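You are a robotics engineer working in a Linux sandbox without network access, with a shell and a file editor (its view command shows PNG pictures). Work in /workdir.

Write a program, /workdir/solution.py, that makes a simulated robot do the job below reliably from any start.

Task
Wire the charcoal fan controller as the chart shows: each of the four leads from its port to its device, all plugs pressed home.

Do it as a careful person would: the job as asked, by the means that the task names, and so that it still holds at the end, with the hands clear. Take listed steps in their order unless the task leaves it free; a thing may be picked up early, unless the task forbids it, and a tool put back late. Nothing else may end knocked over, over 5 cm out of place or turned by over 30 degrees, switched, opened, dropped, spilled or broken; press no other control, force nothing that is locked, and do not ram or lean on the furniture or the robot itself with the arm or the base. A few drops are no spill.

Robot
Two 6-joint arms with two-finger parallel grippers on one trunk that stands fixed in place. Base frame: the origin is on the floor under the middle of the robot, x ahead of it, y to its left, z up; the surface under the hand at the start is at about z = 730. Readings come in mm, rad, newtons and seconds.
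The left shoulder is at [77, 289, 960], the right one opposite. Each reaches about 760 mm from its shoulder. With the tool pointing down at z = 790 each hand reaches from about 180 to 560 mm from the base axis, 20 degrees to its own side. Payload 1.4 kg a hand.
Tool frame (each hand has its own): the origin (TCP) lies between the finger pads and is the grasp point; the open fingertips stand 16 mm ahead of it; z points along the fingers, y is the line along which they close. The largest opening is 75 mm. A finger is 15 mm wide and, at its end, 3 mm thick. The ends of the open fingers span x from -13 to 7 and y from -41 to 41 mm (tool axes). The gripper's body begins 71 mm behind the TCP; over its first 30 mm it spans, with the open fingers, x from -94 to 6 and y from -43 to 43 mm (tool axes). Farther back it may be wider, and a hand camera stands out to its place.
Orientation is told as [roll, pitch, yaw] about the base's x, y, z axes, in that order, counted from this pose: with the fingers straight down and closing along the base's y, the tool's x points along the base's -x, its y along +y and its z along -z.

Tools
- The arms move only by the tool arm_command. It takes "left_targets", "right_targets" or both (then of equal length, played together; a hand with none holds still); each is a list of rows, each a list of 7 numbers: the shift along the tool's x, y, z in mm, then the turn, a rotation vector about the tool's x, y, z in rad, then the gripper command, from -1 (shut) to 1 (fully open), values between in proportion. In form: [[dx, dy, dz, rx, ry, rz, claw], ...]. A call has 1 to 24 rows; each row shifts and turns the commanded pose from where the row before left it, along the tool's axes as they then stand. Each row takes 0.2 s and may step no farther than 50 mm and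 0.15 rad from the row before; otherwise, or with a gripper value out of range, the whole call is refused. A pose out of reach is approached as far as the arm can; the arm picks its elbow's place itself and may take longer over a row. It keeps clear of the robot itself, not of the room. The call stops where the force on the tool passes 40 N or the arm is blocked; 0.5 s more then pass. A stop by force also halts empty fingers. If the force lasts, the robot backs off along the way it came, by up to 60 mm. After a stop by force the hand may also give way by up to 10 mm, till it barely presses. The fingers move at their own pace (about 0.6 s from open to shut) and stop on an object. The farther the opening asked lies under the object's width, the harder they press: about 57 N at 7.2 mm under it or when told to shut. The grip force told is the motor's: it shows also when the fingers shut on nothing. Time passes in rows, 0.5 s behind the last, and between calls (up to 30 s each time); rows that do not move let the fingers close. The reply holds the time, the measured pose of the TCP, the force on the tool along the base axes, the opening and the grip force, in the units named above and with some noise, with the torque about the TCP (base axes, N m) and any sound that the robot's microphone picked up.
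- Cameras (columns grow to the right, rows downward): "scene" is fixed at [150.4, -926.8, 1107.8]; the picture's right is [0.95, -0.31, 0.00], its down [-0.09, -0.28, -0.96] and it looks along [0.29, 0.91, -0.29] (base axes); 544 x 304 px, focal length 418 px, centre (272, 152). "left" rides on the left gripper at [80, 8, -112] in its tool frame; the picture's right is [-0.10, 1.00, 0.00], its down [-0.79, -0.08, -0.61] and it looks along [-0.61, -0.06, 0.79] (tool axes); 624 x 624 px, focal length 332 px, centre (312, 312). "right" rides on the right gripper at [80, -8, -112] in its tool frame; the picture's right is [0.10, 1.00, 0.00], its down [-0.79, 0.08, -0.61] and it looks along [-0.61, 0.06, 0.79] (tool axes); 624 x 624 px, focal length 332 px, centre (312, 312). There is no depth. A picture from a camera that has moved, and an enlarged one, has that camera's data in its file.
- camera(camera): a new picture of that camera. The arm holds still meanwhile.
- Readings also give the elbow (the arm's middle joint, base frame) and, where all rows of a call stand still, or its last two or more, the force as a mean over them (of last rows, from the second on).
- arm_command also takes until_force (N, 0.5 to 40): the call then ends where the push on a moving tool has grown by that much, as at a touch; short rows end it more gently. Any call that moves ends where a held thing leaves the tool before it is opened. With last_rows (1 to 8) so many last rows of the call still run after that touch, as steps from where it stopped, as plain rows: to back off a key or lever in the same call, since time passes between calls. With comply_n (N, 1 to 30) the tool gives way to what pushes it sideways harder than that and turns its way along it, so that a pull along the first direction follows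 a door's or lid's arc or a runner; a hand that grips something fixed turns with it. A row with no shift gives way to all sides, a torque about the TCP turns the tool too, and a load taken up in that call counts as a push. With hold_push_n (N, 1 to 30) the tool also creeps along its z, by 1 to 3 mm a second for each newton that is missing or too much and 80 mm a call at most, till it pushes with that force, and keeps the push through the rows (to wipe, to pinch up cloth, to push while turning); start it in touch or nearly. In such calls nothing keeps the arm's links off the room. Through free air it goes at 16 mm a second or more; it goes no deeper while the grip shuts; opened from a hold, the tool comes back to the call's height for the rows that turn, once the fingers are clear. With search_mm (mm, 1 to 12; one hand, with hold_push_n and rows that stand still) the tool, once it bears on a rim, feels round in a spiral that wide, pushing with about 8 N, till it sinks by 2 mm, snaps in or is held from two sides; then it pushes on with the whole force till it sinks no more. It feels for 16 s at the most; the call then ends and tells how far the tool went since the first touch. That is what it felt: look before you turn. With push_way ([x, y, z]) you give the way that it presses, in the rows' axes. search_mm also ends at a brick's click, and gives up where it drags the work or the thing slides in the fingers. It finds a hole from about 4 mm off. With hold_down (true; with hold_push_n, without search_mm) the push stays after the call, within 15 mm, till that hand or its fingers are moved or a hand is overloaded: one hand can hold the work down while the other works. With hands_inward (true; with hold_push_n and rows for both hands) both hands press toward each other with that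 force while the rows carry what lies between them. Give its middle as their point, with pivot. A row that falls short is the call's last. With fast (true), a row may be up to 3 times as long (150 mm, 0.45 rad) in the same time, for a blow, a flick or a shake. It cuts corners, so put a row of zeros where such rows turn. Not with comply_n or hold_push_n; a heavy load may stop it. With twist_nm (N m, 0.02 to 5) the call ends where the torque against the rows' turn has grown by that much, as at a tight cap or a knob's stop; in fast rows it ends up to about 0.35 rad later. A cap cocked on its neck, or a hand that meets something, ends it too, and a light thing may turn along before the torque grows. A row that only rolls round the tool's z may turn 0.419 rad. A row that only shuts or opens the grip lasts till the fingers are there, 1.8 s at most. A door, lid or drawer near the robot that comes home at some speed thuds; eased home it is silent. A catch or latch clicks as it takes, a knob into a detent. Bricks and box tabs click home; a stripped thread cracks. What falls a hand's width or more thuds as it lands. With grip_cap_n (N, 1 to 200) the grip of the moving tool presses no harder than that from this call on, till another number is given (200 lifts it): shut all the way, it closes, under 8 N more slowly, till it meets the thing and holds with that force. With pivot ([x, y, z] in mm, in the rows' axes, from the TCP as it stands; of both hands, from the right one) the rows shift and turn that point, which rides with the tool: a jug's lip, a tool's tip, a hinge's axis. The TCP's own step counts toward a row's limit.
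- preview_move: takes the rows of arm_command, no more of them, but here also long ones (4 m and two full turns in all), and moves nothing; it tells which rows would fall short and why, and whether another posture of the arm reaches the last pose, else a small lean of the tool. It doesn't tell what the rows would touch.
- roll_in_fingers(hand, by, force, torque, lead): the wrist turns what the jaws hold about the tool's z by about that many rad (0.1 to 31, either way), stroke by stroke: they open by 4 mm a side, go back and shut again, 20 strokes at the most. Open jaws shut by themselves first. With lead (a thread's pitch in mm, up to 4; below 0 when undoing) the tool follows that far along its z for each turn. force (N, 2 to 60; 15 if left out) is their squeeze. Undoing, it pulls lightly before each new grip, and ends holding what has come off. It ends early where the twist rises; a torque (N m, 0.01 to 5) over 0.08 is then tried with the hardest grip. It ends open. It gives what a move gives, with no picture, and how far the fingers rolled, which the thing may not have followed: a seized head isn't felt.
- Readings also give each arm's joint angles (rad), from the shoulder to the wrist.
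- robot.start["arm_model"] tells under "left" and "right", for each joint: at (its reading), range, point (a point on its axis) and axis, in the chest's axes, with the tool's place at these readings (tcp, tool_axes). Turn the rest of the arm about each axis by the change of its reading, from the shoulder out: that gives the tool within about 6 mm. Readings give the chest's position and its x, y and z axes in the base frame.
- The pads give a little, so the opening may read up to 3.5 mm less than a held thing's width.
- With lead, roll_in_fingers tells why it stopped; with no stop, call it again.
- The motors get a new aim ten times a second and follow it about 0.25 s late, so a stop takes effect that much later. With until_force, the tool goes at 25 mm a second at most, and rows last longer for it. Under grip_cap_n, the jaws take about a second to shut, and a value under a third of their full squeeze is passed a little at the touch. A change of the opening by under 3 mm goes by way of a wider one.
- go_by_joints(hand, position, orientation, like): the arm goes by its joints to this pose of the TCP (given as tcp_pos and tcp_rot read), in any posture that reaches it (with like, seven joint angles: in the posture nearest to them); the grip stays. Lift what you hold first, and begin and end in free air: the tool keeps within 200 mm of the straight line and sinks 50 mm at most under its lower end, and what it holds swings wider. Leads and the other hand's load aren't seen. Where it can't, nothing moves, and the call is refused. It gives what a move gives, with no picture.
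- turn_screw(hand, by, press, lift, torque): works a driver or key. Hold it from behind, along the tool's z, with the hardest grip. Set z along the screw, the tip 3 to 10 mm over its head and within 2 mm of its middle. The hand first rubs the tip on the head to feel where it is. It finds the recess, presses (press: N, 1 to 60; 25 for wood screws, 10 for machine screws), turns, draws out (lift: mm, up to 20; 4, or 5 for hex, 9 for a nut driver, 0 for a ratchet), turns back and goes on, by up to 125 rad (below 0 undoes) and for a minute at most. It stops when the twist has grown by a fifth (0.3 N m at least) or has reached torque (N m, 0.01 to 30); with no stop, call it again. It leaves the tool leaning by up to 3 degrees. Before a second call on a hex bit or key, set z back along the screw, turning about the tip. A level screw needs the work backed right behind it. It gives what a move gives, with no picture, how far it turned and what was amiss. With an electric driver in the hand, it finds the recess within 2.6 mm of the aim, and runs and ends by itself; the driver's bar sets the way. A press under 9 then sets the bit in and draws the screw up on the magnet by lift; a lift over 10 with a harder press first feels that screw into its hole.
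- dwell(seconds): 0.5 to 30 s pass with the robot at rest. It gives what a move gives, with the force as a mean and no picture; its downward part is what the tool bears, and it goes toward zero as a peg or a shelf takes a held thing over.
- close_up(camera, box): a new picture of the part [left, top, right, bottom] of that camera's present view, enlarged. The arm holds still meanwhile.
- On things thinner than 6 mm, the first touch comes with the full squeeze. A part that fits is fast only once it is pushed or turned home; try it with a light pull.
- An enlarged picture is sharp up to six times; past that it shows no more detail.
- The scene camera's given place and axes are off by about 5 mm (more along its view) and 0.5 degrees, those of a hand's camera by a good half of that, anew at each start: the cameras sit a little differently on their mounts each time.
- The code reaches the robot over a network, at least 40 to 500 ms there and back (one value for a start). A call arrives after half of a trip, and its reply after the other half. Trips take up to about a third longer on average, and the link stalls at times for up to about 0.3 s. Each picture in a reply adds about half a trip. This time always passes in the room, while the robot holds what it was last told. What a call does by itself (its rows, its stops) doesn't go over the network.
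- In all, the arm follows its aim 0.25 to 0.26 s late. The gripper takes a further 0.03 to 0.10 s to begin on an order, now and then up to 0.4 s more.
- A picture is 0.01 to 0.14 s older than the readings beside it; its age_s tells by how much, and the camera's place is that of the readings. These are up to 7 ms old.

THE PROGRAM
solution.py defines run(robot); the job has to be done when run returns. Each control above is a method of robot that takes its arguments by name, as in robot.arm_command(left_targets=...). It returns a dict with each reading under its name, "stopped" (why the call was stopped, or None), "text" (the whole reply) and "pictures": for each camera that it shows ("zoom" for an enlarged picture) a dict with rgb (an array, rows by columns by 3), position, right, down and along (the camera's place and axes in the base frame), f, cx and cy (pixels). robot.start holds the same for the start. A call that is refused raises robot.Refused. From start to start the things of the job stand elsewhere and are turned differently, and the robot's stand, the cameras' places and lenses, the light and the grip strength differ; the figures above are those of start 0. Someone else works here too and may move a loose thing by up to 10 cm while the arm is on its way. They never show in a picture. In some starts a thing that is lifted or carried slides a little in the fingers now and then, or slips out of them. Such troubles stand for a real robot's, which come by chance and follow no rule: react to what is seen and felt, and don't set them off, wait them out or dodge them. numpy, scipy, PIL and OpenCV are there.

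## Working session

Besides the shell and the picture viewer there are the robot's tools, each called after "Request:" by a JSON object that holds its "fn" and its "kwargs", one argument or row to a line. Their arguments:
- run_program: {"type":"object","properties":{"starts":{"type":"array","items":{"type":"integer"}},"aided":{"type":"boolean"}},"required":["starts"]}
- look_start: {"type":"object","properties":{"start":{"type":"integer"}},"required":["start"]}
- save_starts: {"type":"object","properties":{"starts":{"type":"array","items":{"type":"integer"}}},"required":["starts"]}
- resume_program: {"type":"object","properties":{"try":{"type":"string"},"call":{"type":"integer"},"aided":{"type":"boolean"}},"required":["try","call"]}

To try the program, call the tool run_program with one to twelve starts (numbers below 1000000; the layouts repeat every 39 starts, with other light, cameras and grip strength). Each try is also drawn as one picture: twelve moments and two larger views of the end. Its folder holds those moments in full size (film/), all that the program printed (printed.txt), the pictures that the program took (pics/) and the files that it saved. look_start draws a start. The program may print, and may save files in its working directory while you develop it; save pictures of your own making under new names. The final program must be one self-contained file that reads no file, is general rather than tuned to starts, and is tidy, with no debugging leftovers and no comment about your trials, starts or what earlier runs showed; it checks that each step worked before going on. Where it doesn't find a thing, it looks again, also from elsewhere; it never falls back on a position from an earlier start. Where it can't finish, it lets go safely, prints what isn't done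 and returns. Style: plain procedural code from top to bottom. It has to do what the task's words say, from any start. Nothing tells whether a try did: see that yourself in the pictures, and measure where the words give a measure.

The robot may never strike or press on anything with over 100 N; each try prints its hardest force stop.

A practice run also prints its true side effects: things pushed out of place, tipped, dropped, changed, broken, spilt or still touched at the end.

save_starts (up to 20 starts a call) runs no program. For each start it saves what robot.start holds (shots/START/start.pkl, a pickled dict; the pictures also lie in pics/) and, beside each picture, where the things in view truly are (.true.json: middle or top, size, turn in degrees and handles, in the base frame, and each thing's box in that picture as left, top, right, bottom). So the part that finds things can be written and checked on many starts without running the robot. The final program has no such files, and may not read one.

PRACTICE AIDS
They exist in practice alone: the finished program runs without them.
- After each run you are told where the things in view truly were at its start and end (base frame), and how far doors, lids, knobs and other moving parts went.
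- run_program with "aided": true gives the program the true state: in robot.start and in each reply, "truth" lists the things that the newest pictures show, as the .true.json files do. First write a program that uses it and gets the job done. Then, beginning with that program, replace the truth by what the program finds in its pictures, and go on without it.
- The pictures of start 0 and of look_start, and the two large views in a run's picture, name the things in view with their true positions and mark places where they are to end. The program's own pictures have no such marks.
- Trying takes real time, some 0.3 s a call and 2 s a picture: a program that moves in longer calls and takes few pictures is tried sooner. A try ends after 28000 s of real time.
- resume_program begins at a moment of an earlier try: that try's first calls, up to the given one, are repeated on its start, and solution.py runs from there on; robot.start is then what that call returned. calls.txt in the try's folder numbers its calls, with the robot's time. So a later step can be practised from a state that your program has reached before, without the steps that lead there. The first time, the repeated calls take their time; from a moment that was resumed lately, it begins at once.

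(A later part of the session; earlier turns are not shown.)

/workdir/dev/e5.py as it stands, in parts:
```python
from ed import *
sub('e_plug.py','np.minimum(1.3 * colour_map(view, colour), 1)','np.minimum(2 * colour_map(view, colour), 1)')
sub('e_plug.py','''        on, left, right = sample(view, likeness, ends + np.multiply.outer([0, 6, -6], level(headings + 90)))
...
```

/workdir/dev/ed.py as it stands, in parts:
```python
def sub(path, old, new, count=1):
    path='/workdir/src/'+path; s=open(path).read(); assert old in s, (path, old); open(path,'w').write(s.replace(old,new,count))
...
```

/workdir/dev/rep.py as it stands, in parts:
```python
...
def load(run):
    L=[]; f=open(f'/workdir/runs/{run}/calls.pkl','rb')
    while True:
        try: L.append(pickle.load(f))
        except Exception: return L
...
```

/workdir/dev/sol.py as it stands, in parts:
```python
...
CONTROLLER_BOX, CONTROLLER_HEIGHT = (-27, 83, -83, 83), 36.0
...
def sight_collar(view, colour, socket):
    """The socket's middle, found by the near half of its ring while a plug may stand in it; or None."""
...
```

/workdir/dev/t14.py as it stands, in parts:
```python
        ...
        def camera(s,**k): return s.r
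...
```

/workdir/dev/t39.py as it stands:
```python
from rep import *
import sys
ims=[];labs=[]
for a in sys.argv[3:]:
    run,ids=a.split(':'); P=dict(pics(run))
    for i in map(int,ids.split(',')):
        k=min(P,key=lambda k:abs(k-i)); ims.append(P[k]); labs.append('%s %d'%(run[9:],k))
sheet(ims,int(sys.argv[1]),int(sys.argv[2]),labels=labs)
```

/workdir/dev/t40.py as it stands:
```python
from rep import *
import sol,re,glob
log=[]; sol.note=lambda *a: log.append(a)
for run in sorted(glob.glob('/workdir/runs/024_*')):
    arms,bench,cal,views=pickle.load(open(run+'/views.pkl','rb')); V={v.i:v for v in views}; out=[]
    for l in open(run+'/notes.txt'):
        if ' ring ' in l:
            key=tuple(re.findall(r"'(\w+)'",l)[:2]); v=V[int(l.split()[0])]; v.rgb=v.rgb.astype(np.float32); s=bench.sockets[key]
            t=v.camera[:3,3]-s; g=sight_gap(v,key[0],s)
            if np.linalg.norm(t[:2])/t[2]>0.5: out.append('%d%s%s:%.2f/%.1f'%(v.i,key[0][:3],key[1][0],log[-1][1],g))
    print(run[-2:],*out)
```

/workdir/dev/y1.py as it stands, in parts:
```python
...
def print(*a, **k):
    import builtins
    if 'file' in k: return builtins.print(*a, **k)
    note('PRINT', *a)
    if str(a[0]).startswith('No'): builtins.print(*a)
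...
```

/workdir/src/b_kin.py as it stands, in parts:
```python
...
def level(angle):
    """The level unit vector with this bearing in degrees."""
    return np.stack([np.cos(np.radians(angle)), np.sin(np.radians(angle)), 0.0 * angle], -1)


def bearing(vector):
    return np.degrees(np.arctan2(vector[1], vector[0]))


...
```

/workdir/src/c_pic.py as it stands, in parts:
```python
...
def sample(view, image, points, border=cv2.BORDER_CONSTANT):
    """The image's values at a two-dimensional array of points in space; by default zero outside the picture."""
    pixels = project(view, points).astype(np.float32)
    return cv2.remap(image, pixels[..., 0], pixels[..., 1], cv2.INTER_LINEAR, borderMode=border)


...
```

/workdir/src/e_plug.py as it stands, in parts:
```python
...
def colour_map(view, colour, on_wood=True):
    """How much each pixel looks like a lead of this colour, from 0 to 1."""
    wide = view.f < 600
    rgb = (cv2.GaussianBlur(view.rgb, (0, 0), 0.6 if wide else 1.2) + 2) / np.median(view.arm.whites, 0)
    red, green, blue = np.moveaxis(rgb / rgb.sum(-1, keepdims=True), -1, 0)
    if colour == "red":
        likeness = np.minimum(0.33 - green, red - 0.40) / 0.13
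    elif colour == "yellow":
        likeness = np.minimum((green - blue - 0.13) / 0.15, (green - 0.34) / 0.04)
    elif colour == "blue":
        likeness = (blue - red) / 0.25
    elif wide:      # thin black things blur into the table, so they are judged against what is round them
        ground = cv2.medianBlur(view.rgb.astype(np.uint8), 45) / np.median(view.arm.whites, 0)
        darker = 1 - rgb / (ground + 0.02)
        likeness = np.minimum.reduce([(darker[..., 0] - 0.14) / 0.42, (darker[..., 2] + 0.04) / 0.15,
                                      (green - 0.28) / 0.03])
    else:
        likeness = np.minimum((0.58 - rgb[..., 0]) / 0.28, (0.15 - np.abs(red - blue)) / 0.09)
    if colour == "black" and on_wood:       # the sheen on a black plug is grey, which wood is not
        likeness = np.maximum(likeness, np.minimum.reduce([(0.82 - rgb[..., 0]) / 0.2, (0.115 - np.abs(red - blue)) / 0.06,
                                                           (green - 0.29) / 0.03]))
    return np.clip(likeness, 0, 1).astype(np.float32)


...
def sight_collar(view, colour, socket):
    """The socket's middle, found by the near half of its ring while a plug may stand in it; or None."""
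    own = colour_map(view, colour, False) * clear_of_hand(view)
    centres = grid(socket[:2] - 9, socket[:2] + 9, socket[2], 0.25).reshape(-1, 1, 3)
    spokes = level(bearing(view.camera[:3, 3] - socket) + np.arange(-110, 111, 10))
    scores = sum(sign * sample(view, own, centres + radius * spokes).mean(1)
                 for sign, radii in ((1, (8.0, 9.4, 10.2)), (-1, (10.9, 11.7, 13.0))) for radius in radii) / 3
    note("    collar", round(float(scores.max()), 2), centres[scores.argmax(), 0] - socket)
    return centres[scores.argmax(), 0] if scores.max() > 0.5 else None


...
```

```bash
cd /workdir; cat src/h_plug.py src/i_job.py
```

```text
# ---------------------------------------------------------------- turning a plug upright and seating it

def leaning(colour, lean, rear=(-3, 0, 8)):
    """A plug in the tool's frame that points straight down when the tool is tilted by `lean`."""
    return SimpleNamespace(colour=colour, rear=np.array(rear, float),
                           axis=np.array([np.sin(np.radians(lean)), 0, np.cos(np.radians(lean))]))


def upright_pose(held, place, yaw):
    """The pose that has the held plug pointing straight down with its tip at `place`."""
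    axes = tool_pose(place, yaw, lean_of(held))[:3, :3]
    axes = turn(np.cross(axes @ held.axis, -UP)) @ axes
    return frame(axes, place - axes @ tip_of(held))


def swivel_path(arm, bench, held, lean):
    """A wall of the controller, the way into it, and poses that swing the held plug round its pin till it lies flat."""
    near, _, _, half = CONTROLLER_BOX
    length = BODY_LENGTH + PIN_LENGTH[held.colour]
    for ahead, aside in ((58, half), (near, 60), (-5, half)):
        wall = apply(bench.pose, [ahead, arm.side * aside, CONTROLLER_HEIGHT])
        inward = bench.ahead if ahead == near else -arm.side * bench.left
        for first in np.minimum([50, 60], lean - lean_of(held) + 10):
            poses = []
            for part in np.linspace(1, 0, 9):
                sin, cos = np.sin(np.radians(first * part)), np.cos(np.radians(first * part))
                rear = wall - inward * max(2 + length * sin, PLUG_RADIUS + 22 * sin) + UP * (19 + length * (cos - 1) + 3 * part)
                poses.append(tool_pose(rear, bearing(inward), lean + (lean_of(held) + first - lean) * part, point=held.rear))
            if all(hand_fits(arm, bench, pose, 12, controller=False) for pose in poses[::4] + [shifted(poses[0], UP * 50)]):
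                return wall, inward, poses
    return None


def push_round(arm, bench, held, lean):
    """Push the loosely held plug against the controller's side, so that it swings round to `lean`.
    Returns poses that lead away from there."""
    path = swivel_path(arm, bench, held, lean)
    if path is None:
        raise Trouble("no side of the controller is in reach")
    wall, inward, poses = path
    travel(arm, shifted(poses[0], UP * 8 - inward * 10), 30)
    settle(arm, shifted(poses[0], -inward * 8), 1.5, tries=2)
    set_grip(arm, 0, 3)
    note("grip", arm.reply[arm.name + "_finger_force"], on_bench(bench, wall), round(lean_of(held)), lean)
    step_to(arm, shifted(poses[0], inward * 4), 6)
    pushes = np.linspace(3.2, 1.7, len(poses))
    send(arm, [aim_for(arm, pose, inward * push, held.rear) for pose, push in zip(poses, pushes)], 6)
    swung = leaning(held.colour, lean - 8)
    for push in np.arange(2.3, 7, 0.6):
        gap = (wall - apply(where(arm), held.rear)) @ inward
        seen = gap < PLUG_RADIUS + 6 and sight_held(shoot_at(arm, apply(where(arm), middle_of(swung)), 140), swung, 24)
        note("push", round(push, 1), round(gap, 1), seen and (seen.rear, round(lean_of(seen)), round(float(seen.score), 2)))
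        if gap < PLUG_RADIUS - 2 or (lean_of(seen) > lean - 4 if seen and seen.score > 0.8 else gap < PLUG_RADIUS + 1):
            break
        send(arm, [aim_for(arm, poses[-1], inward * push, held.rear)], 6)
    set_grip(arm, 0)
    swing = wrap(bearing(bench.ahead) - bearing(inward))     # turning the hand takes its cable out of the camera's view
    away = (within_reach(arm, tool_pose(poses[-1][:3, 3] + UP * up - inward * back, bearing(inward) + swing * part, lean))
            for back, up, part in ((20, 8, 0), (50, 50, 0.4), (70, 70, 0.8), (70, 90, 1.2)))
    return [pose for pose in away if pose is not None]


def measure_held(arm, held, poses, lean):
    """Look at the held plug from these poses in turn until it is clear how it stands. Returns whether it is."""
    sightings = []
    for pose in poses:
        move(arm, pose, step=20)
        view = shoot_at(arm, apply(where(arm), middle_of(leaning(held.colour, lean))), 140)
        seen = sight_held(view, leaning(held.colour, lean), 24) or sight_held(view, leaning(held.colour, -50), 54)
        note("held", seen and (seen.rear, round(lean_of(seen)), round(float(seen.score), 2)))
        if seen and (seen.score > 0.8 or any(np.linalg.norm(tip_of(seen) - tip_of(other)) < 5 for other in sightings)):
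            held.rear, held.axis = seen.rear, seen.axis
            return True
        sightings += [seen] if seen else []
    return False


def swivel(arm, bench, held, lean, socket):
    """Swing the held plug round between the fingers until it is seen to stand so that it can reach the socket."""
    for extra in (0, 3, 6):
        if measure_held(arm, held, push_round(arm, bench, held, lean + extra), lean + extra):
            if lean_of(held) > 8 and socket_yaws(arm, bench, held, socket):
                return
            if lean_of(held) > lean + 6:
                break
    raise Trouble("the plug did not swing round as it should")


def socket_yaws(arm, bench, held, socket):
    """The hand's headings from which the held plug can be pressed into this socket, the best first."""
    yaws = []
    for yaw in bearing(bench.ahead) - arm.side * np.array([0, 25, -25, 45, 60, 75, 90, -50, 105]):
        home = upright_pose(held, socket - UP * 12, yaw)
        if (hand_fits(arm, bench, home, 20, 3) and reachable(arm, shifted(home, UP * 50))
                and clear_of_robot(arm, aim_for(arm, home, -UP * 21, tip_of(held)))):
            yaws.append(yaw)
    return yaws


def plan_grip(arm, bench, key):
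    """The lean that the plug needs to reach this socket, and the tilts at which it may be taken for that."""
    for lean in (22, 28, 34, 40):
        if socket_yaws(arm, bench, leaning(key[0], lean - 7), bench.sockets[key]):
            break
    tilts = [tilt for tilt in (15, 22, 29, 35)
             if swivel_path(arm, bench, leaning(key[0], tilt - 92, grip_point(tilt, PLUG_RADIUS)), lean)]
    if not tilts:
        raise Trouble("no side of the controller is in reach")
    return lean, tilts


def look_at_pin(arm, held, socket):
    """Measure the held plug anew if it shows well. Returns the view and the socket, or None if that does not show."""
    view = shoot_at(arm, [socket, apply(where(arm), held.rear - held.axis * BOOT_LENGTH)], 170)
    seen = sight_held(view, held, 15, 2.0)
    if seen and (seen.score > 0.8 or seen.score > 0.62 and np.linalg.norm(tip_of(seen) - tip_of(held)) < 5):
        held.rear, held.axis = seen.rear, seen.axis
    note("    pin", seen and (seen.rear, round(lean_of(seen)), round(float(seen.score), 2)))
    return view, sight_socket(view, socket)


def place_of_hole(arm, held, socket):
    """Where the pin, which rests beside or in the hole, would have to be, and how far it is from there in tool axes."""
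    view, seen = look_at_pin(arm, held, socket)
    tip = apply(view.tool, tip_of(held))
    goal = at_height(view, project(view, socket if seen is None else seen), tip[2])
    aside = view.tool[:3, 1]
    note("  miss", np.array([(tip - goal) @ np.cross(aside, UP), (tip - goal) @ aside]), round(tip[2] - socket[2], 1), seen is not None)
    return goal if np.linalg.norm(goal - socket) < 8 else socket, (tip - goal) @ np.cross(aside, UP), (tip - goal) @ aside


def press(arm, held, pose, *forces):
    """Push down along the plug that stands at this pose, with each force in turn. Returns its tip's height."""
    tip = tip_of(held)
    for force in forces:
        sunk = apply(pose, tip)[2] - apply(where(arm), tip)[2]
        send(arm, [aim_for(arm, shifted(pose, -UP * sunk), -UP * force, tip)], 8)
    return apply(where(arm), tip)[2]


def stays_in(arm, held, pose):
    """Try a plug with a light pull. Returns whether it stayed where it was."""
    home, arm.heard = press(arm, held, pose, 3), ""
    if press(arm, held, pose, -4) > home + 6 or "pop" in arm.heard:
        return False
    press(arm, held, pose, 0)
    return True


def pull_out(arm, held, pose):
    home = press(arm, held, pose, 0)
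    if not any(press(arm, held, pose, -force) > home + 12 for force in (8, 12, 16, 20, 24, 24)):
        raise Trouble("the plug does not come out again")


def shows_home(arm, colour, socket):
    """Whether the hand camera sees a plug stand flush in this socket."""
    gap = sight_gap(shoot_at(arm, socket, 104), colour, socket)
    note("  gap", colour, round(float(gap), 1))
    return gap < 1.3


def drive_home(arm, held, pose, top):
    """Press the plug in, if it sinks below `top`. Returns the force at which it snapped, or None."""
    arm.heard = ""
    for force in (12, 16, 19, 22, 26):
        if not clear_of_robot(arm, aim_for(arm, where(arm), -UP * force, tip_of(held))):
            break
        try:
            depth = top - press(arm, held, pose, force)
        except OutOfReach:
            raise
        except Trouble:     # the soft arm has given way as far as the robot lets it
            depth = 0
        if "snap" in arm.heard or depth < 3:
            break
    note("home", 0, force, arm.heard or False, round(top - apply(where(arm), tip_of(held))[2], 1))
    return force if "snap" in arm.heard else None


def seat(arm, held, socket, yaw, strict):
    """Set the pin on its socket, correcting by the camera until it goes in, and press it home. Returns whether it did.
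    If `strict`, a plug that was hard to press is pulled out again unless it is seen to have no cable caught under it."""
    _, first = look_at_pin(arm, held, socket)
    settle(arm, upright_pose(held, (socket if first is None else first) + UP * 7, yaw), 1.0, tip_of(held), 2)
    _, second = look_at_pin(arm, held, socket)
    note("hover", round(yaw), *[None if seen is None else seen - socket for seen in (first, second)])
    if first is None and second is None:
        return False
    socket = first if second is None else second
    goal = socket + UP
    for _ in range(5):
        settle(arm, upright_pose(held, goal + UP * 3.5, yaw), 0.6, tip_of(held))
        step_to(arm, upright_pose(held, goal - UP * 2, yaw), 4)
        pose, top = where(arm), goal[2]
        press(arm, held, pose, 4)
        note("peck", (apply(pose, tip_of(held)) - goal) @ np.array([level(yaw), level(yaw + 90), UP]).T)
        goal, ahead, aside = place_of_hole(arm, held, socket)
        if -8 < ahead < 2.8 and abs(aside) < 2.8:
            force = drive_home(arm, held, pose, top)
            if force and stays_in(arm, held, pose):
                note("  seen", force > 19 or shows_home(arm, held.colour, socket))
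                if force <= 19 or not strict or shows_home(arm, held.colour, socket):
                    return True
            if force or press(arm, held, pose, 3) < top - PIN_LENGTH[held.colour] / 2:
                pull_out(arm, held, pose)
                return False
            goal, _, _ = place_of_hole(arm, held, socket)
        if goal[2] < top - 3:
            press(arm, held, pose, -8)
    return False


def sweep(arm, bench, held, socket, yaw, way):
    """Draw the pin over the surface past the socket, to push aside a cable that lies on it or hangs above it."""
    beside = socket + bench.left * 6 * np.sign(on_bench(bench, socket)[1])
    move(arm, shifted(where(arm), UP * max(0, socket[2] + 12 - apply(where(arm), tip_of(held))[2])), step=10)
    for far in (70, 50, 30):
        poses = [upright_pose(held, beside + way * along + UP * height, yaw)
                 for along, height in ((-18, 10), (-18, 0), (far / 2, 0), (far, 0), (far, 12))]
        if all(hand_fits(arm, bench, pose, 12, 3) for pose in poses):
            note("  sweep", far, round(bearing(way)))
            move(arm, poses[0], step=15)
            settle(arm, poses[1], 1.5, tip_of(held), 2)
            move(arm, *poses[2:], step=10)
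            return


def insert(arm, bench, held, key, yaw=None):
    """Seat the held plug in its socket, trying from several sides. A `yaw` tells that it has just been there."""
    socket, tried = bench.sockets[key], []
    for attempt in range(6):
        yaws = socket_yaws(arm, bench, held, socket)
        if not yaws:
            raise Trouble("the socket cannot be reached")
        tried.append(min(yaws[:3], key=tried.count))
        if yaw is None:
            travel(arm, upright_pose(held, socket + UP * 22, tried[-1]), 30)
        else:       # the plug stays low, so that it does not come down on the cable again
            sweep(arm, bench, held, socket, yaw, bench.ahead * (-1) ** attempt)
            move(arm, *[upright_pose(held, socket + UP * 10, heading) for heading in (yaw, tried[-1], tried[-1])], step=15)
        yaw = tried[-1]
        if seat(arm, held, socket, yaw, attempt < 4):
            return
    raise Trouble("the pin did not find the hole")


def press_again(arm, bench, key):
    """Feel for the plug in this socket and press it home; seat it anew if it is not then seen to be flush."""
    colour, socket = key[0], bench.sockets[key]
    held, widest = leaning(colour, plan_grip(arm, bench, key)[0], (-3, 0, 6)), 0
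    held.source = SimpleNamespace(colour=colour, rear=apply(bench.pose, [110, arm.side * 280, PLUG_RADIUS]), axis=bench.ahead)
    for yaw in socket_yaws(arm, bench, held, socket)[:3]:
        arm.claw = claw_for(24)
        travel(arm, upright_pose(held, socket + UP * 30, yaw), 30)
        seen = sight_collar(shoot_at(arm, socket, 104), colour, socket)
        for height in (22, 0):
            place = (socket if seen is None else seen) + UP * (height - PIN_LENGTH[colour])
            settle(arm, upright_pose(held, place, yaw), 1.0, held.rear, 2)
        set_grip(arm, 0, 10)
        note("felt", key, round(yaw), arm.opening)
        if 10 < arm.opening < 13:
            break
        widest = max(widest, arm.opening)
        let_go(arm)
    else:
        if widest < 10:
            bench.seated.remove(key)
        raise Trouble("the %s plug was not felt in its %s" % key)
    set_grip(arm, 0)
    bench.seated.remove(key)
    arm.held, pose = held, where(arm)
    look_at_pin(arm, held, socket)
    drive_home(arm, held, pose, socket[2])
    if not (stays_in(arm, held, pose) and shows_home(arm, colour, socket)):
        pull_out(arm, held, pose)
        insert(arm, bench, held, key, yaw)
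    bench.seated.add(key)
    arm.held = None


# ---------------------------------------------------------------- the job

def succeeds(step, arm, *arguments):
    """Carry out a step, and tell why if it fails."""
    try:
        step(arm, *arguments)
    except (Trouble, arm.robot.Refused) as trouble:
        print("%s hand, %s: %s" % (arm.name, step.__name__, trouble))
        return False
    return True


def withdraw(step, arm):
    """Carry out a step that clears the hand, once more if it fails."""
    return succeeds(step, arm) or succeeds(step, arm)


def empty_hand(arm):
    if arm.held and arm.opening > 0.3:
        succeeds(put_down, arm, arm.held)
    arm.held = None
    withdraw(let_go, arm)


def plug_in(arm, bench, key, shift_first):
    lean, tilts = plan_grip(arm, bench, key)
    note("==", key, lean, tilts, "t", arm.reply["time"])
    bench.felt.clear()
    arm.held = take_plug(arm, bench, key[0], tilts, shift_first)
    swivel(arm, bench, arm.held, lean, bench.sockets[key])
    insert(arm, bench, arm.held, key)
    bench.seated.add(key)
    arm.held = None


def wire(arm, bench):
    """Connect what is still open of this arm's leads, one lead after the other, beginning a plug again after trouble."""
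    colours = [colour for colour in arm.colours if open_ends(bench, colour)]
    for colour in inner_first(arm, bench, colours) if len(colours) > 1 else colours:
        for end, attempt in itertools.product(("device", "port"), range(3)):
            if (colour, end) not in bench.seated and arm.reply["time"] < TIME_ALLOWED:
                succeeds(plug_in, arm, bench, (colour, end), attempt == 2)
                empty_hand(arm)


def look_over(arm, bench, doubtful):
    """Look at the sockets from one side after another, and strike from `doubtful` those whose plugs are seen flush."""
    target = apply(bench.pose, [60, arm.side * 40, CONTROLLER_HEIGHT])
    for yaw in (-35, 0, -70, -18):
        if doubtful and look_at(arm, target, 290, bearing(bench.ahead) + arm.side * yaw, (28, 20, 36)):
            note("review", arm.name, yaw, sorted(doubtful))
            doubtful -= {key for key in sorted(doubtful) if shows_home(arm, key[0], bench.sockets[key])}


def review(arms, bench):
    """Check by eye that the seated plugs are still home, and by hand those that do not show. Returns whether all showed."""
    doubtful = bench.seated - bench.felt
    for arm in arms:
        if doubtful:
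            succeeds(look_over, arm, bench, doubtful)
            withdraw(park, arm)
    for arm in arms:
        keys = sorted(key for key in doubtful if key[0] in arm.colours)
        for key in keys:
            succeeds(press_again, arm, bench, key)
            bench.felt.add(key)
            empty_hand(arm)
        if keys:
            withdraw(park, arm)
    return not doubtful


def run(robot):
    arms = [make_arm(robot, name) for name in ("left", "right")]
    try:
        for arm in arms:
            park(arm)
        bench = make_bench(calibrate(arms))
    except (Trouble, robot.Refused) as trouble:
        print("No lead is connected: %s" % trouble)
        return
    note("bench", bench.pose[:3, 3], round(bearing(bench.ahead), 1))
    for arm in arms:
        arm.colours = [colour for colour in COLOURS if on_bench(bench, bench.sockets[colour, "device"])[1] * arm.side > 0]
    arms.sort(key=lambda arm: -np.linalg.norm(bench.pose[:3, 3] - arm.point[0]))
    for _ in range(4):
        for arm in arms:
            if any(open_ends(bench, colour) for colour in arm.colours):
                succeeds(wire, arm, bench)
                withdraw(park, arm)
        if review(arms, bench) and len(bench.seated) == len(bench.sockets):
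            break
    for colour, end in sorted(set(bench.sockets) - bench.seated):
        print("Not done: the %s lead is not plugged into its %s." % (colour, end))
    if len(bench.seated) == len(bench.sockets):
        print("All four leads are connected.")
```

```bash
cd /workdir; cat src/f_bench.py src/g_pick.py
```

```text
# ---------------------------------------------------------------- the equipment as obstacles

def make_bench(sockets):
    """The equipment's frame: its origin on the table under the row of ports, x toward the devices."""
    ports = np.array([sockets[colour, "port"] for colour in COLOURS])
    ahead = unit(np.cross(ports[0] - ports[3], UP))
    ahead *= np.sign((sockets["red", "device"] - ports[0]) @ ahead)
    pose = frame(np.array([ahead, np.cross(UP, ahead), UP]).T, ports.mean(0) - UP * CONTROLLER_HEIGHT)
    return SimpleNamespace(sockets=sockets, pose=pose, ahead=ahead, left=pose[:3, 1], table=pose[2, 3],
                           seated=set(), felt=set())


def on_bench(bench, points):
    return apply(np.linalg.inv(bench.pose), points)


def clearance(bench, points, controller=True, needles=True):
    """The least distance from these points to the boxes and the seated plugs."""
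    solids = [(*CONTROLLER_BOX, CONTROLLER_HEIGHT)] if controller else []
    for (colour, end), socket in bench.sockets.items():
        x, y, top = on_bench(bench, socket)
        if end == "device":
            solids += [(x + near, x + far, y + right, y + left, top)
                       for near, far, right, left in DEVICE_BOXES[colour] + NEEDLE_BOXES[colour] * needles]
        if (colour, end) in bench.seated:
            solids.append((x - 7, x + 7, y - 7, y + 7, top + BODY_LENGTH + BOOT_LENGTH + 12))
    x, y, z = on_bench(bench, points).T[..., None]
    near, far, right, left, top = np.array(solids).T
    gaps = np.maximum([np.maximum(near - x, x - far), np.maximum(right - y, y - left), z - top], 0)
    return np.linalg.norm(gaps, axis=0).min()


def anchors_of(bench, colour):
    """The sockets in which this lead is seated."""
    return [bench.sockets[key] for key in bench.seated if key[0] == colour]


def open_ends(bench, colour):
    return 2 - len(anchors_of(bench, colour))


def hand_fits(arm, bench, pose, opening, margin=5.0, controller=True):
    """Whether the arm reaches this pose with the hand clear of the equipment."""
    return clearance(bench, apply(pose, hand_points(opening)), controller) > margin and reachable(arm, pose, 0.08)


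def azimuth(arm, place):
    return bearing(place - arm.point[0])


# ---------------------------------------------------------------- taking a plug from the table

def grip_point(tilt, radius):
    """Where in the tool the axis of a lying plug or cable belongs when the fingertips touch the table."""
    x = 1.5 if radius == PLUG_RADIUS else 4.5
    return np.array([x, 0, 16 - (radius - (6.5 - x) * np.sin(np.radians(tilt))) / np.cos(np.radians(tilt))])


def grasp_pose(place, axis, tilt, radius=PLUG_RADIUS):
    return tool_pose(place, bearing(axis), tilt, point=grip_point(tilt, radius))


def grasp_tilt(arm, bench, place, axis, tilts, radius=PLUG_RADIUS):
    """The first of these tilts at which the hand can grasp a thing that lies here, or None.
    Places beyond the devices are left alone, because the chart stands there."""
    if on_bench(bench, place)[0] > 268 or abs(wrap(bearing(axis) - azimuth(arm, place))) > 110:
        return None
    for tilt in tilts:
        pose = grasp_pose(place, axis, tilt, radius)
        if hand_fits(arm, bench, pose, 22) and reachable(arm, shifted(pose, UP * 70), 0.08):
            return tilt
    return None


def touch_down(arm, pose, force):
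    """Lower the fingertips on to the table at this pose and leave them resting there with this force."""
    move(arm, shifted(pose, UP * 15), step=20)
    settle(arm, shifted(pose, UP * 5), 1.5, tries=3)
    for depth in (5, 10, 15):
        step_to(arm, shifted(pose, -UP * depth), 6)
        if where(arm)[2, 3] > pose[2, 3] - depth + 3:
            break
    send(arm, [aim_for(arm, where(arm), -UP * force, FINGERTIP)])


def add_free_plugs(plugs, view, bench, colour, target):
    """Add the plugs of this colour that lie in view round the target, each confirmed in an enlarged picture."""
    guesses = [guess for guess in find_plugs(view, colour, bench.table, target, 330) if guess.score > 0.42
               and clearance(bench, np.linspace(middle_of(guess), view.camera[:3, 3], 100), needles=False) > 0]
    for guess in guesses[:4]:
        known = any(np.linalg.norm(middle_of(guess) - middle_of(plug)) < 22 for plug in plugs)
        if not known and len(plugs) < open_ends(bench, colour):
            close = shoot_at(view.arm, guess.rear, 130)
            plug = sight_lying(close, guess, bench.table)
            if plug and all(np.linalg.norm(middle_of(plug) - middle_of(other)) > (10 if other.view is view else 22) for other in plugs):
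                plug.room, plug.view = finger_room(close, plug), view
                plugs.append(plug)
    note("survey", colour, len(guesses), [(round(float(p.score), 2), on_bench(bench, p.rear)[:2].round(), round(bearing(p.axis)), int(p.room)) for p in plugs])


def table_views(arm, bench):
    """Pictures of this arm's side of the table from one place after another, each with the spot that it looks at."""
    for ahead, aside, yaw in ((210, 300, 0), (330, 280, -20), (60, 280, 0), (190, 110, -45), (-30, 200, -60), (150, -150, -50)):
        target = apply(bench.pose, [ahead, arm.side * aside, 0])
        if look_at(arm, target, 370, bearing(bench.ahead) + arm.side * yaw):
            yield shoot(arm), target


def survey(arm, bench, colour):
    """Look over the table for free plugs of this colour. Returns them, the handiest first, and the views taken."""
    plugs, views = [], []
    for view, target in table_views(arm, bench):
        views.append(view)
        add_free_plugs(plugs, view, bench, colour, target)
        if len(plugs) == open_ends(bench, colour) or plugs and len(views) > 1:
            break
    return sorted(plugs, key=lambda plug: abs(on_bench(bench, plug.rear)[1]) / 100 - min(plug.room, 22)), views


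def inner_first(arm, bench, colours):
    """The colours, that of the lead nearest to the equipment first, so that no lead is drawn across a loose one."""
    def distance_out(colour):
        aside = arm.side * on_bench(bench, map_lead(view, colour, bench.table, target).lead)[:, 1]
        note("inner", colour, (aside > 0).sum(), np.median(aside[aside > 0]))
        return np.median(aside[aside > 0]) if (aside > 0).sum() > 20 else np.inf

    for view, target in table_views(arm, bench):
        return sorted(colours, key=distance_out)
    return colours


def pick(arm, bench, plug, tilts):
    """Take a lying plug by its rear end. Returns it in the tool's frame, or None if the fingers have no room."""
    tilt = grasp_tilt(arm, bench, plug.foot, plug.axis, tilts)
    if tilt is None or plug.room < 12:
        return None
    arm.claw = claw_for(30)
    travel(arm, shifted(grasp_pose(plug.foot, plug.axis, tilt), UP * 70))
    view = shoot_at(arm, plug.rear, 220)
    plug = sight_lying(view, plug, bench.table)
    if plug is None:
        note("not seen")
        return None
    room, tilt = finger_room(view, plug), grasp_tilt(arm, bench, plug.foot, plug.axis, tilts)
    note("room", room, "tilt", tilt, on_bench(bench, plug.rear))
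    if room < 14 or tilt is None:
        return None
    opening = min(30, 2 * room - 8)
    arm.claw = claw_for(opening if hand_fits(arm, bench, grasp_pose(plug.foot, plug.axis, tilt), opening) else 22)
    for _ in range(4):
        touch_down(arm, grasp_pose(plug.foot, plug.axis, tilt), 0.5)
        view = shoot_at(arm, plug.rear, 130)
        plug = sight_lying(view, plug, apply(view.tool, FINGERTIP)[2]) or plug
        miss = apply(np.linalg.inv(view.tool), plug.foot) - grip_point(tilt, PLUG_RADIUS)
        note("down", miss, round(plug.score, 2), round(apply(view.tool, FINGERTIP)[2] - bench.table, 1), round(plug.rear[2] - plug.foot[2], 1))
        if -1.8 < miss[0] < 2.6 and abs(miss[1]) < 3.5:
            break
    if plug.rear[2] > plug.foot[2] + 2.5:
        settle(arm, shifted(where(arm), plug.rear - plug.foot))
    to_tool = np.linalg.inv(where(arm))
    set_grip(arm, 0, 10)
    if not 10 < arm.opening < 13:
        raise Trouble("the fingers did not close on the plug")
    move(arm, shifted(where(arm), UP * 20), step=10)
    set_grip(arm, 0)
    return SimpleNamespace(colour=plug.colour, rear=apply(to_tool, plug.rear) * [1, 0, 1],
                           axis=unit(to_tool[:3, :3] @ plug.axis * [1, 0, 1]),
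                           source=SimpleNamespace(colour=plug.colour, rear=plug.foot, axis=level(bearing(plug.axis))))


def holds_behind(bench, plug):
    """Places where this plug's lead can be taken, from the body back along the cable.
    Each has the way to the plug's nose, the length of cable up to the plug, and a cost."""
    view, colour = plug.view, plug.colour
    start = at_height(view, project(view, plug.rear - plug.axis * BOOT_LENGTH), bench.table + CABLE_RADIUS)
    path = trace_cable(view, colour, start, bearing(-plug.axis), anchors_of(bench, colour))
    parts = [(PLUG_RADIUS, middle_of(plug)[None], level(bearing(plug.axis))[None], [-BODY_LENGTH / 2])]
    if len(path) > 4:
        parts.append((CABLE_RADIUS, path[2:-2], unit(path[:-4] - path[4:]), BOOT_LENGTH + 4 * np.arange(2, len(path) - 2)))
    return [SimpleNamespace(colour=colour, radius=radius, place=place, way=way, behind=behind, cost=behind / 120 - 3 * quality)
            for radius, places, ways, lengths in parts
            for place, way, behind, quality in zip(places, ways, lengths, pinch_quality(view, colour, places, ways, radius))
            if quality > 0.08]


def holds_anywhere(view, bench, colour):
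    """Places where the cable of a plug that does not show can be taken, the farther from its seated end the cheaper."""
    places, holds = map_lead(view, colour, bench.table, at_height(view, [312, 160], bench.table)).lead[::4][:2000], []
    if len(places):
        ways = level(np.arange(-90, 90, 15))
        qualities = pinch_quality(view, colour, np.repeat(places, len(ways), 0), np.tile(ways, (len(places), 1)), CABLE_RADIUS)
        for place, quality in zip(places, qualities.reshape(len(places), -1)):
            slack = min([np.linalg.norm(place - anchor) for anchor in anchors_of(bench, colour)] + [300])
            if quality.max() > 0.3:
                holds.append(SimpleNamespace(colour=colour, radius=CABLE_RADIUS, place=place, way=ways[quality.argmax()],
                                             behind=110.0, cost=6 - slack / 100 - 3 * quality.max()))
    return holds


def free_spot(arm, bench, view, hold, behind, swing, tilts):
    """The hand's pose, and the plug's heading, that lay the plug in the roomiest place on this arm's side; or None.
    With a `swing` the plug lies on the camera's side of the fingers and can only be turned that far from the arm."""
    plan, spots = map_lead(view, hold.colour, bench.table, apply(bench.pose, [150, arm.side * 290, 0])), []
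    for ahead, aside in itertools.product(range(60, 221, 40), range(170, 421, 25)):
        spot = apply(bench.pose, [ahead, arm.side * aside, PLUG_RADIUS])
        heading = level(azimuth(arm, spot) + swing) if swing else bench.ahead
        cells = np.round(([spot + heading * step for step in range(-40, 100, 10)] - plan.points[0, 0])[:, :2] / 1.5)
        room = plan.room[tuple(np.clip(cells, 0, np.array(plan.room.shape) - 1).astype(int).T)].min()
        strain = sum(max(0, np.linalg.norm(spot - heading * behind - anchor) + hold.behind + 130 - LEAD_LENGTH)
                     for anchor in anchors_of(bench, hold.colour))
        spots.append((min(room, 45) - strain - abs(ahead - 150) / 15 - abs(aside - 290) / 15, spot, heading))
    for _, spot, heading in sorted(spots, key=lambda entry: -entry[0]):
        end = grasp_pose(spot - heading * behind + UP * (hold.radius - 2), -heading if swing else heading, 12, hold.radius)
        if grasp_tilt(arm, bench, spot + heading * 25, heading, tilts) is not None and hand_fits(arm, bench, end, 22):
            note("  spot", on_bench(bench, spot)[:2])
            return end, heading
    return None


def pinch(arm, bench, hold, way, tilt):
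    """Take the lead near this hold in a light grip. Returns whether it is held."""
    arm.claw = claw_for(2 * hold.radius + 17)
    travel(arm, shifted(grasp_pose(hold.place, way, tilt, hold.radius), UP * 60))
    along, aside, angle = np.array(list(itertools.product(range(-16, 17, 4), range(-16, 17), range(-40, 41, 8)))).T
    places, ways = hold.place + np.outer(along, way) + np.outer(aside, np.cross(UP, way)), level(bearing(way) + angle)
    qualities = pinch_quality(shoot_at(arm, hold.place, 220), hold.colour, places, ways, hold.radius)
    best = (qualities * (1 - np.abs(along) / 80 - np.abs(aside) / 40 - np.abs(angle) / 300)).argmax()
    opening = 2 * hold.radius + np.interp(qualities[best], [0.55, 0.9], [7, 17])
    poses = [grasp_pose(places[best], heading, tilt, hold.radius) for heading in (ways[best], way)]
    poses = [pose for pose in poses if hand_fits(arm, bench, pose, opening, 2)]
    note("  aim", round(float(qualities[best]), 2), along[best], aside[best], angle[best], len(poses))
    if qualities[best] < 0.15 or not poses:
        return False
    arm.claw = claw_for(opening)
    touch_down(arm, poses[0], 1.5)
    set_grip(arm, 2 * CABLE_RADIUS - 1.2, 200 if hold.radius == CABLE_RADIUS else 10)
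    note("pinched", arm.opening, arm.reply[arm.name + "_finger_force"])
    if arm.reply[arm.name + "_finger_force"] > 2.5:
        return True
    set_grip(arm, opening)
    return False


def draw_to(arm, bench, end, heading, height):
    """Carry the pinched lead to this pose at a height, the last stretch backward so that the plug trails, and let go."""
    lifted = within_reach(arm, shifted(where(arm), UP * height))
    starts = [shifted(end, heading * run + UP * (height - 10)) for run in (110, 80, 50, 20, 0)]
    start = next((pose for pose in starts if hand_fits(arm, bench, pose, 4) and on_bench(bench, pose[:3, 3])[0] < 230), end)
    if lifted is None:
        raise Trouble("the lead cannot be lifted")
    move(arm, lifted, step=12)
    between = [shifted(lifted, (start - lifted)[:3, 3] * part) for part in np.linspace(0, 1, 8)]
    if all(hand_fits(arm, bench, pose, 4) for pose in between) and start[:3, 1] @ lifted[:3, 1] > -0.5:
        move(arm, start, step=20)
    else:
        travel(arm, start, 20)
    move(arm, shifted(end, UP * 10), end, step=15)
    note("  laid", arm.opening, arm.reply[arm.name + "_finger_force"])
    let_go(arm, 30)


def fetch(arm, bench, view, holds, tilts, tried, high):
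    """Take the lead at the best of these holds that is not yet tried and bring its plug to a free place within reach,
    along the table or lifted `high`. Returns whether the lead was moved."""
    misses = 0
    for hold in sorted(holds, key=lambda hold: hold.cost):
        if any(np.linalg.norm(hold.place - place) < 14 for place in tried):
            continue
        for way in (hold.way, -hold.way):
            tilt = grasp_tilt(arm, bench, hold.place, way, (6, 14, 22, 30), hold.radius)
            if tilt is not None:
                break
        else:
            continue
        tried.append(hold.place)
        swing = 78 * np.sign(wrap(bearing(hold.way) - azimuth(arm, hold.place))) * (way @ hold.way < 0)
        note("fetch", on_bench(bench, hold.place)[:2], round(bearing(way)), tilt, hold.behind, swing, round(hold.cost, 2))
        goal = free_spot(arm, bench, view, hold, min(hold.behind, 100 if swing else 180), swing, tilts)
        try:
            if goal and pinch(arm, bench, hold, way, tilt):
                draw_to(arm, bench, *goal, 35 + np.clip(0.7 * hold.behind, 0, 100 if high or swing else 35))
                return True
        except Trouble:     # the lead has slipped from the fingers on the way
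            let_go(arm, 30)
            return True
        misses += 1
        if misses == 3:
            break
    return False


def take_plug(arm, bench, colour, tilts, shift_first):
    """Find a free plug of this colour and take it. Plugs that cannot be taken as they lie are first drawn into the open."""
    tried = []

    def fetch_one(plugs):
        holds = [hold for plug in plugs for hold in holds_behind(bench, plug)]
        return fetch(arm, bench, views[0], holds, tilts, tried, attempt > 2)

    for attempt in range(7):
        plugs, views = survey(arm, bench, colour)
        awkward = [plug for plug in plugs if grasp_tilt(arm, bench, plug.foot, plug.axis, tilts) is None]
        if not views or attempt < 2 and fetch_one(plugs if shift_first and not attempt else awkward):
            continue
        for plug in plugs:
            held = pick(arm, bench, plug, tilts)
            if held:
                return held
        if not fetch_one(plugs):
            holds = [hold for view in views for hold in holds_anywhere(view, bench, colour)]
            if not fetch(arm, bench, views[0], holds, tilts, tried, True) and attempt:
                break
    raise Trouble("no plug could be taken")


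def put_down(arm, held):
    """Lay a held plug back where it was taken: set its pin on the table and let it swing down in a loose grip."""
    source, length = held.source, BODY_LENGTH + PIN_LENGTH[held.colour]
    slope = np.radians(np.clip(90 - 35 + lean_of(held), 0, 85))
    poses = [tool_pose(tip_of(source) + length * (UP * np.sin(angle) - source.axis * np.cos(angle)) + UP * (2 - 10 * np.sin(angle)),
                       bearing(source.axis), 35, point=held.rear) for angle in np.linspace(slope, 0, 5)]
    shift = within_reach(arm, shifted(poses[0], UP * 10))
    if shift is None:
        raise Trouble("the plug cannot be laid down")
    travel(arm, shift, 25)
    set_grip(arm, 0, 3)
    move(arm, *[shifted(pose, (shift - poses[0])[:3, 3] * [1, 1, 0]) for pose in poses], step=8)
```

```bash
cd /workdir/dev; python t40.py; cat rep.py
```

```text
13 712blad:0.88/4.9 714blud:0.57/0.0 715blup:0.60/10.6 717blud:0.83/0.0 720redd:0.74/3.8 721redp:0.97/0.0 722yeld:0.89/0.0
17 468blad:0.90/11.0 470blud:0.67/0.0 473blud:0.79/0.0 474blup:0.40/inf 477redd:0.45/inf 479yeld:0.80/0.3 777blad:0.87/10.9 779blud:0.75/0.0 780blup:0.70/0.0 782blud:0.77/0.0 785redd:0.54/13.7 786redp:0.70/0.4 787yeld:0.73/0.0
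18 807redp:0.49/inf 808yeld:0.79/0.0 811redp:0.56/5.7 814blad:0.88/10.9 816blud:0.72/0.0 817blup:0.96/0.0
t2 547blad:0.89/13.9 549blud:0.54/0.0 552blap:0.45/inf 553blud:0.72/0.0 560yeld:0.89/0.0
23 683redd:0.77/0.0 684redp:0.42/inf 685yeld:0.94/0.0 688redp:0.78/9.9 691redp:0.83/3.6 695blad:0.91/13.8 697blud:0.41/inf
25 792redd:0.65/3.8 793redp:0.82/0.4 794yeld:0.78/0.0 798blad:0.91/13.8 800blud:0.53/0.0 804blud:0.69/0.0
t3 552redd:0.77/0.6 553redp:0.98/1.3 554yeld:0.88/0.4 558blad:0.84/14.3 560blud:0.43/inf
36 528redd:0.80/0.0 529redp:0.98/0.0 530yeld:0.93/0.1 534blad:0.79/13.9 536blud:0.70/0.0
38 540redd:0.75/4.8 542yeld:0.91/0.0 545redp:0.64/0.0 548blad:0.91/13.7 550blud:0.48/inf
t4 754blad:0.92/13.7 756blud:0.50/0.0 759blud:0.63/0.0 760blup:0.52/0.0 763redd:0.75/6.5 765yeld:0.90/0.0
t5 512redd:0.63/11.7 514yeld:0.90/0.0 518blad:0.91/14.0 520blud:0.48/inf 523blud:0.66/0.0 524blup:0.52/0.0 526blud:0.80/0.0
t8 532redd:0.79/0.0 533redp:0.86/0.4 534yeld:0.90/0.0 538blad:0.80/14.0 540blud:0.69/0.0
import pickle,numpy as np,cv2,sys,os
from sol import *
np.set_printoptions(precision=1,suppress=True,linewidth=200)
def load(run):
    L=[]; f=open(f'/workdir/runs/{run}/calls.pkl','rb')
    while True:
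        try: L.append(pickle.load(f))
        except Exception: return L
class Replay:
    def __init__(s,run): s.L=load(run); s.start=s.L[0][2]; s.i=0; s.Refused=RuntimeError; s.truth=s.start.get('truth',[])
    def __getattr__(s,name):
        def f(**kw):
            s.i+=1; n,k,r=s.L[s.i]; assert n==name,(n,name,s.i)
            if r.get('truth'): s.truth=r['truth']
            return r
        return f
def sheet(ims,cols,size,name='t',labels=None):
    out=[]
    for k,im in enumerate(ims):
        im=np.clip(im,0,255).astype(np.uint8)
        if im.ndim==2: im=np.dstack([im]*3)
        s=size/max(im.shape[:2]); im=cv2.resize(im[:,:,::-1],None,fx=s,fy=s,interpolation=cv2.INTER_AREA if s<1 else cv2.INTER_CUBIC)
        cv2.putText(im,str(labels[k] if labels else k),(4,16),0,.55,(255,0,255),1); out.append(im)
    H=max(i.shape[0] for i in out);W=max(i.shape[1] for i in out)
    out=[cv2.copyMakeBorder(i,0,H-i.shape[0],0,W-i.shape[1],0) for i in out]
    while len(out)%cols: out.append(out[0]*0)
    cv2.imwrite(f'/workdir/view/{name}.png',np.vstack([np.hstack(out[i:i+cols]) for i in range(0,len(out),cols)]))
def pics(run): return [(i,list(r['pictures'].values())[0]['rgb']) for i,(n,k,r) in enumerate(load(run)) if n in('camera','close_up')]
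```

```bash
cd /workdir/dev; python t39.py 4 330 024_start4:754,763 024_start5:512,518 024_start23:688,691 024_start13:712,715,720 024_start17:785 024_start38:540 024_start18:811
```

```text
(no output)
```

View /workdir/view/t.png

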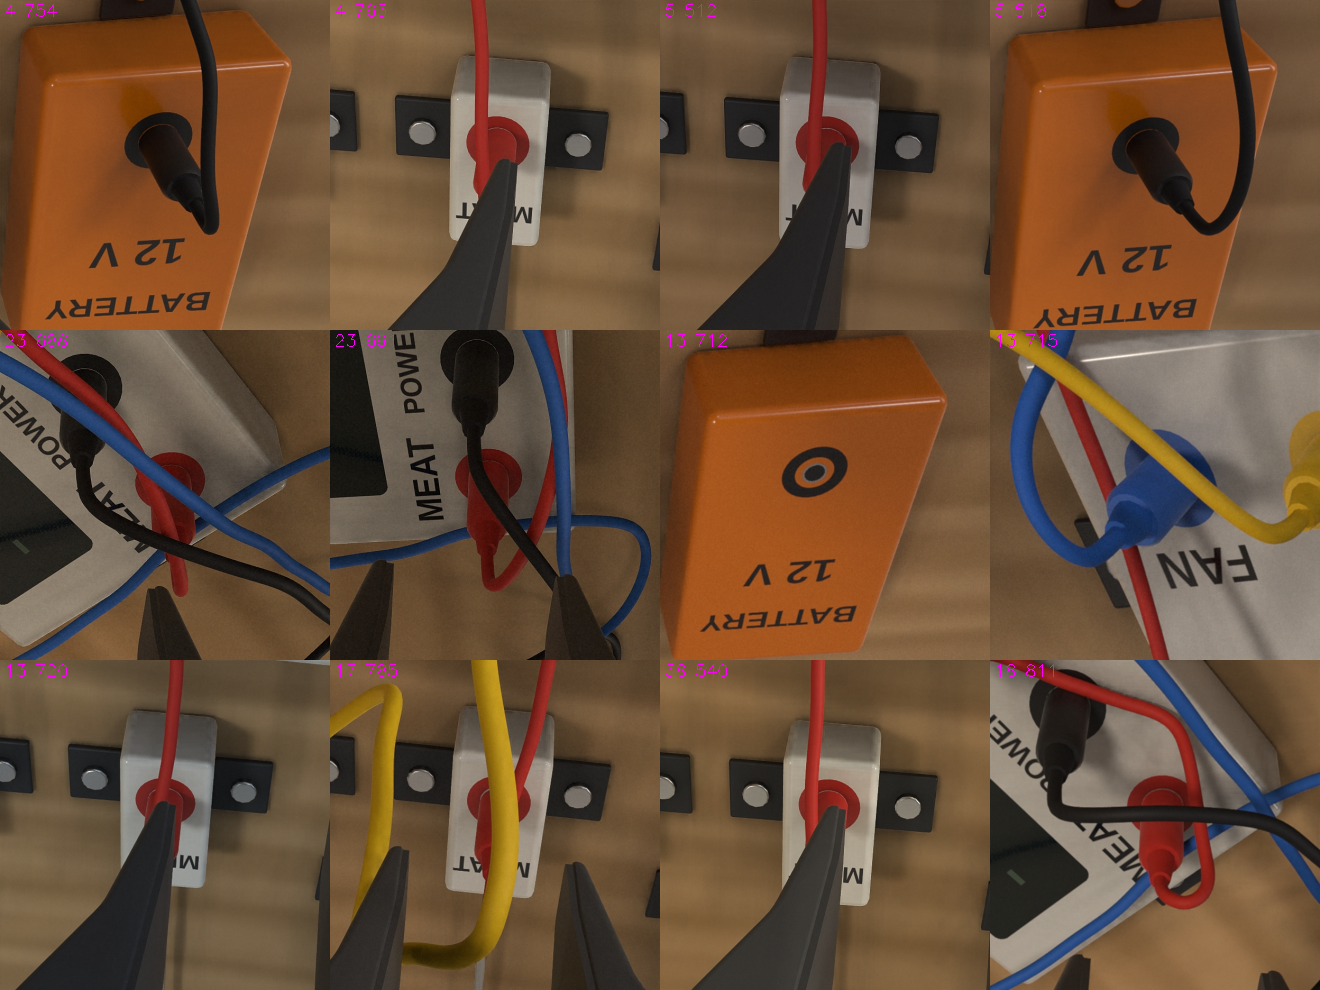

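```bash
cd /workdir/dev; cat > t41.py <<'E'
from rep import *
np.set_printoptions(precision=2,suppress=True,linewidth=200)
for run,i,key in (('024_start4',754,('black','device')),('024_start5',518,('black','device')),('024_start25',798,('black','device')),('024_start13',712,('black','device')),('024_start17',468,('black','device'))):
    arms,bench,cal,views=pickle.load(open('/workdir/runs/'+run+'/views.pkl','rb')); V={v.i:v for v in views}
    v=V[i]; v.rgb=v.rgb.astype(np.float32); s=bench.sockets[key]
    c=sight_collar(v,'black',s); way=level(bearing(v.camera[:3,3]-s))
    pts=c+np.arange(-6,14,1.5)[None,:,None]*way
    rgb=(cv2.GaussianBlur(v.rgb,(0,0),1.2)+2)/np.median(v.arm.whites,0)
    print(run,i); print(sample(v,rgb.astype(np.float32),pts)[0].T)
E
python t41.py
```

```text
    collar 0.92 [-0.5  0.5  0. ]
024_start4 754
[[0.2  0.2  0.19 0.2  0.19 0.18 0.16 0.14 0.13 0.15 0.13 0.15 0.8  0.83]
 [0.15 0.14 0.13 0.13 0.12 0.11 0.1  0.1  0.08 0.13 0.13 0.13 0.42 0.43]
 [0.12 0.11 0.1  0.11 0.09 0.09 0.09 0.08 0.06 0.12 0.14 0.12 0.03 0.03]]
    collar 0.91 [-0.5  0.   0. ]
024_start5 518
[[0.19 0.19 0.19 0.18 0.18 0.17 0.15 0.13 0.1  0.16 0.13 0.14 0.75 0.77]
 [0.16 0.14 0.14 0.13 0.12 0.11 0.1  0.09 0.07 0.12 0.13 0.12 0.41 0.41]
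 [0.14 0.12 0.11 0.11 0.09 0.09 0.09 0.08 0.06 0.1  0.13 0.12 0.04 0.03]]
    collar 0.91 [0.  0.5 0. ]
024_start25 798
[[0.2  0.2  0.21 0.2  0.2  0.18 0.16 0.13 0.11 0.16 0.15 0.16 0.8  0.84]
 [0.15 0.14 0.14 0.14 0.13 0.12 0.1  0.09 0.08 0.13 0.15 0.15 0.43 0.45]
 [0.12 0.1  0.11 0.1  0.1  0.09 0.08 0.08 0.07 0.11 0.16 0.14 0.03 0.02]]
    collar 0.88 [ 0.75 -0.25  0.  ]
024_start13 712
[[0.32 0.95 0.63 0.23 0.22 0.22 0.24 0.82 0.94 0.3  0.21 0.28 0.95 0.93]
 [0.24 0.53 0.56 0.23 0.22 0.22 0.25 0.57 0.53 0.23 0.22 0.24 0.54 0.53]
 [0.2  0.25 0.55 0.24 0.23 0.23 0.25 0.44 0.23 0.2  0.23 0.22 0.25 0.23]]
    collar 0.9 [1.   0.75 0.  ]
024_start17 468
[[0.22 0.21 0.21 0.2  0.19 0.18 0.17 0.16 0.24 0.17 0.14 0.18 0.9  0.91]
 [0.16 0.15 0.14 0.14 0.13 0.12 0.12 0.11 0.13 0.12 0.14 0.14 0.47 0.47]
 [0.13 0.13 0.12 0.11 0.11 0.1  0.1  0.1  0.06 0.1  0.14 0.12 0.03 0.02]]
```

```bash
cd /workdir/dev; cat > e.py <<'E'
from ed import *
sub('e_plug.py','''    else:
        likeness = np.minimum((0.58 - rgb[..., 0]) / 0.28, (0.15 - np.abs(red - blue)) / 0.09)
''','''    else:           # what is very dark is black, whatever colour it mirrors
        likeness = np.maximum(np.minimum((0.58 - rgb[..., 0]) / 0.28, (0.15 - np.abs(red - blue)) / 0.09),
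                              (0.31 - rgb.max(-1)) / 0.07)
''')
sub('e_plug.py',"if scores.max() > 0.5 else None","if scores.max() > 0.42 else None")
sub('h_plug.py' if False else 'i_job.py',"[60, arm.side * 40, CONTROLLER_HEIGHT]","[95, arm.side * 40, CONTROLLER_HEIGHT]")
E
python e.py; cd ..; ./build.sh y1; cd dev; python t40.py
```

```text
13 712blad:0.88/4.9 714blud:0.57/0.0 715blup:0.60/10.6 717blud:0.83/0.0 720redd:0.74/3.8 721redp:0.97/0.0 722yeld:0.89/0.0
17 468blad:0.89/1.1 470blud:0.67/0.0 473blud:0.79/0.0 474blup:0.40/inf 477redd:0.45/15.7 479yeld:0.80/0.3 777blad:0.84/0.6 779blud:0.75/0.0 780blup:0.70/0.0 782blud:0.77/0.0 785redd:0.54/13.7 786redp:0.70/0.4 787yeld:0.73/0.0
18 807redp:0.49/8.5 808yeld:0.79/0.0 811redp:0.56/5.7 814blad:0.94/0.3 816blud:0.72/0.0 817blup:0.96/0.0
t2 547blad:0.89/1.2 549blud:0.54/0.0 552blap:0.46/0.0 553blud:0.72/0.0 560yeld:0.89/0.0
23 683redd:0.77/0.0 684redp:0.42/2.2 685yeld:0.94/0.0 688redp:0.78/9.9 691redp:0.83/3.6 695blad:0.92/0.8 697blud:0.41/inf
25 792redd:0.65/3.8 793redp:0.82/0.4 794yeld:0.78/0.0 798blad:0.91/0.7 800blud:0.53/0.0 804blud:0.69/0.0
t3 552redd:0.77/0.6 553redp:0.98/1.3 554yeld:0.88/0.4 558blad:0.89/0.4 560blud:0.43/0.0
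36 528redd:0.80/0.0 529redp:0.98/0.0 530yeld:0.93/0.1 534blad:0.79/0.0 536blud:0.70/0.0
38 540redd:0.75/4.8 542yeld:0.91/0.0 545redp:0.64/0.0 548blad:0.91/0.9 550blud:0.48/0.0
t4 754blad:0.91/0.7 756blud:0.50/0.0 759blud:0.63/0.0 760blup:0.52/0.0 763redd:0.75/6.5 765yeld:0.90/0.0
t5 512redd:0.63/11.7 514yeld:0.90/0.0 518blad:0.92/0.7 520blud:0.48/0.0 523blud:0.66/0.0 524blup:0.52/0.0 526blud:0.80/0.0
t8 532redd:0.79/0.0 533redp:0.86/0.4 534yeld:0.90/0.0 538blad:0.83/1.1 540blud:0.69/0.0
```

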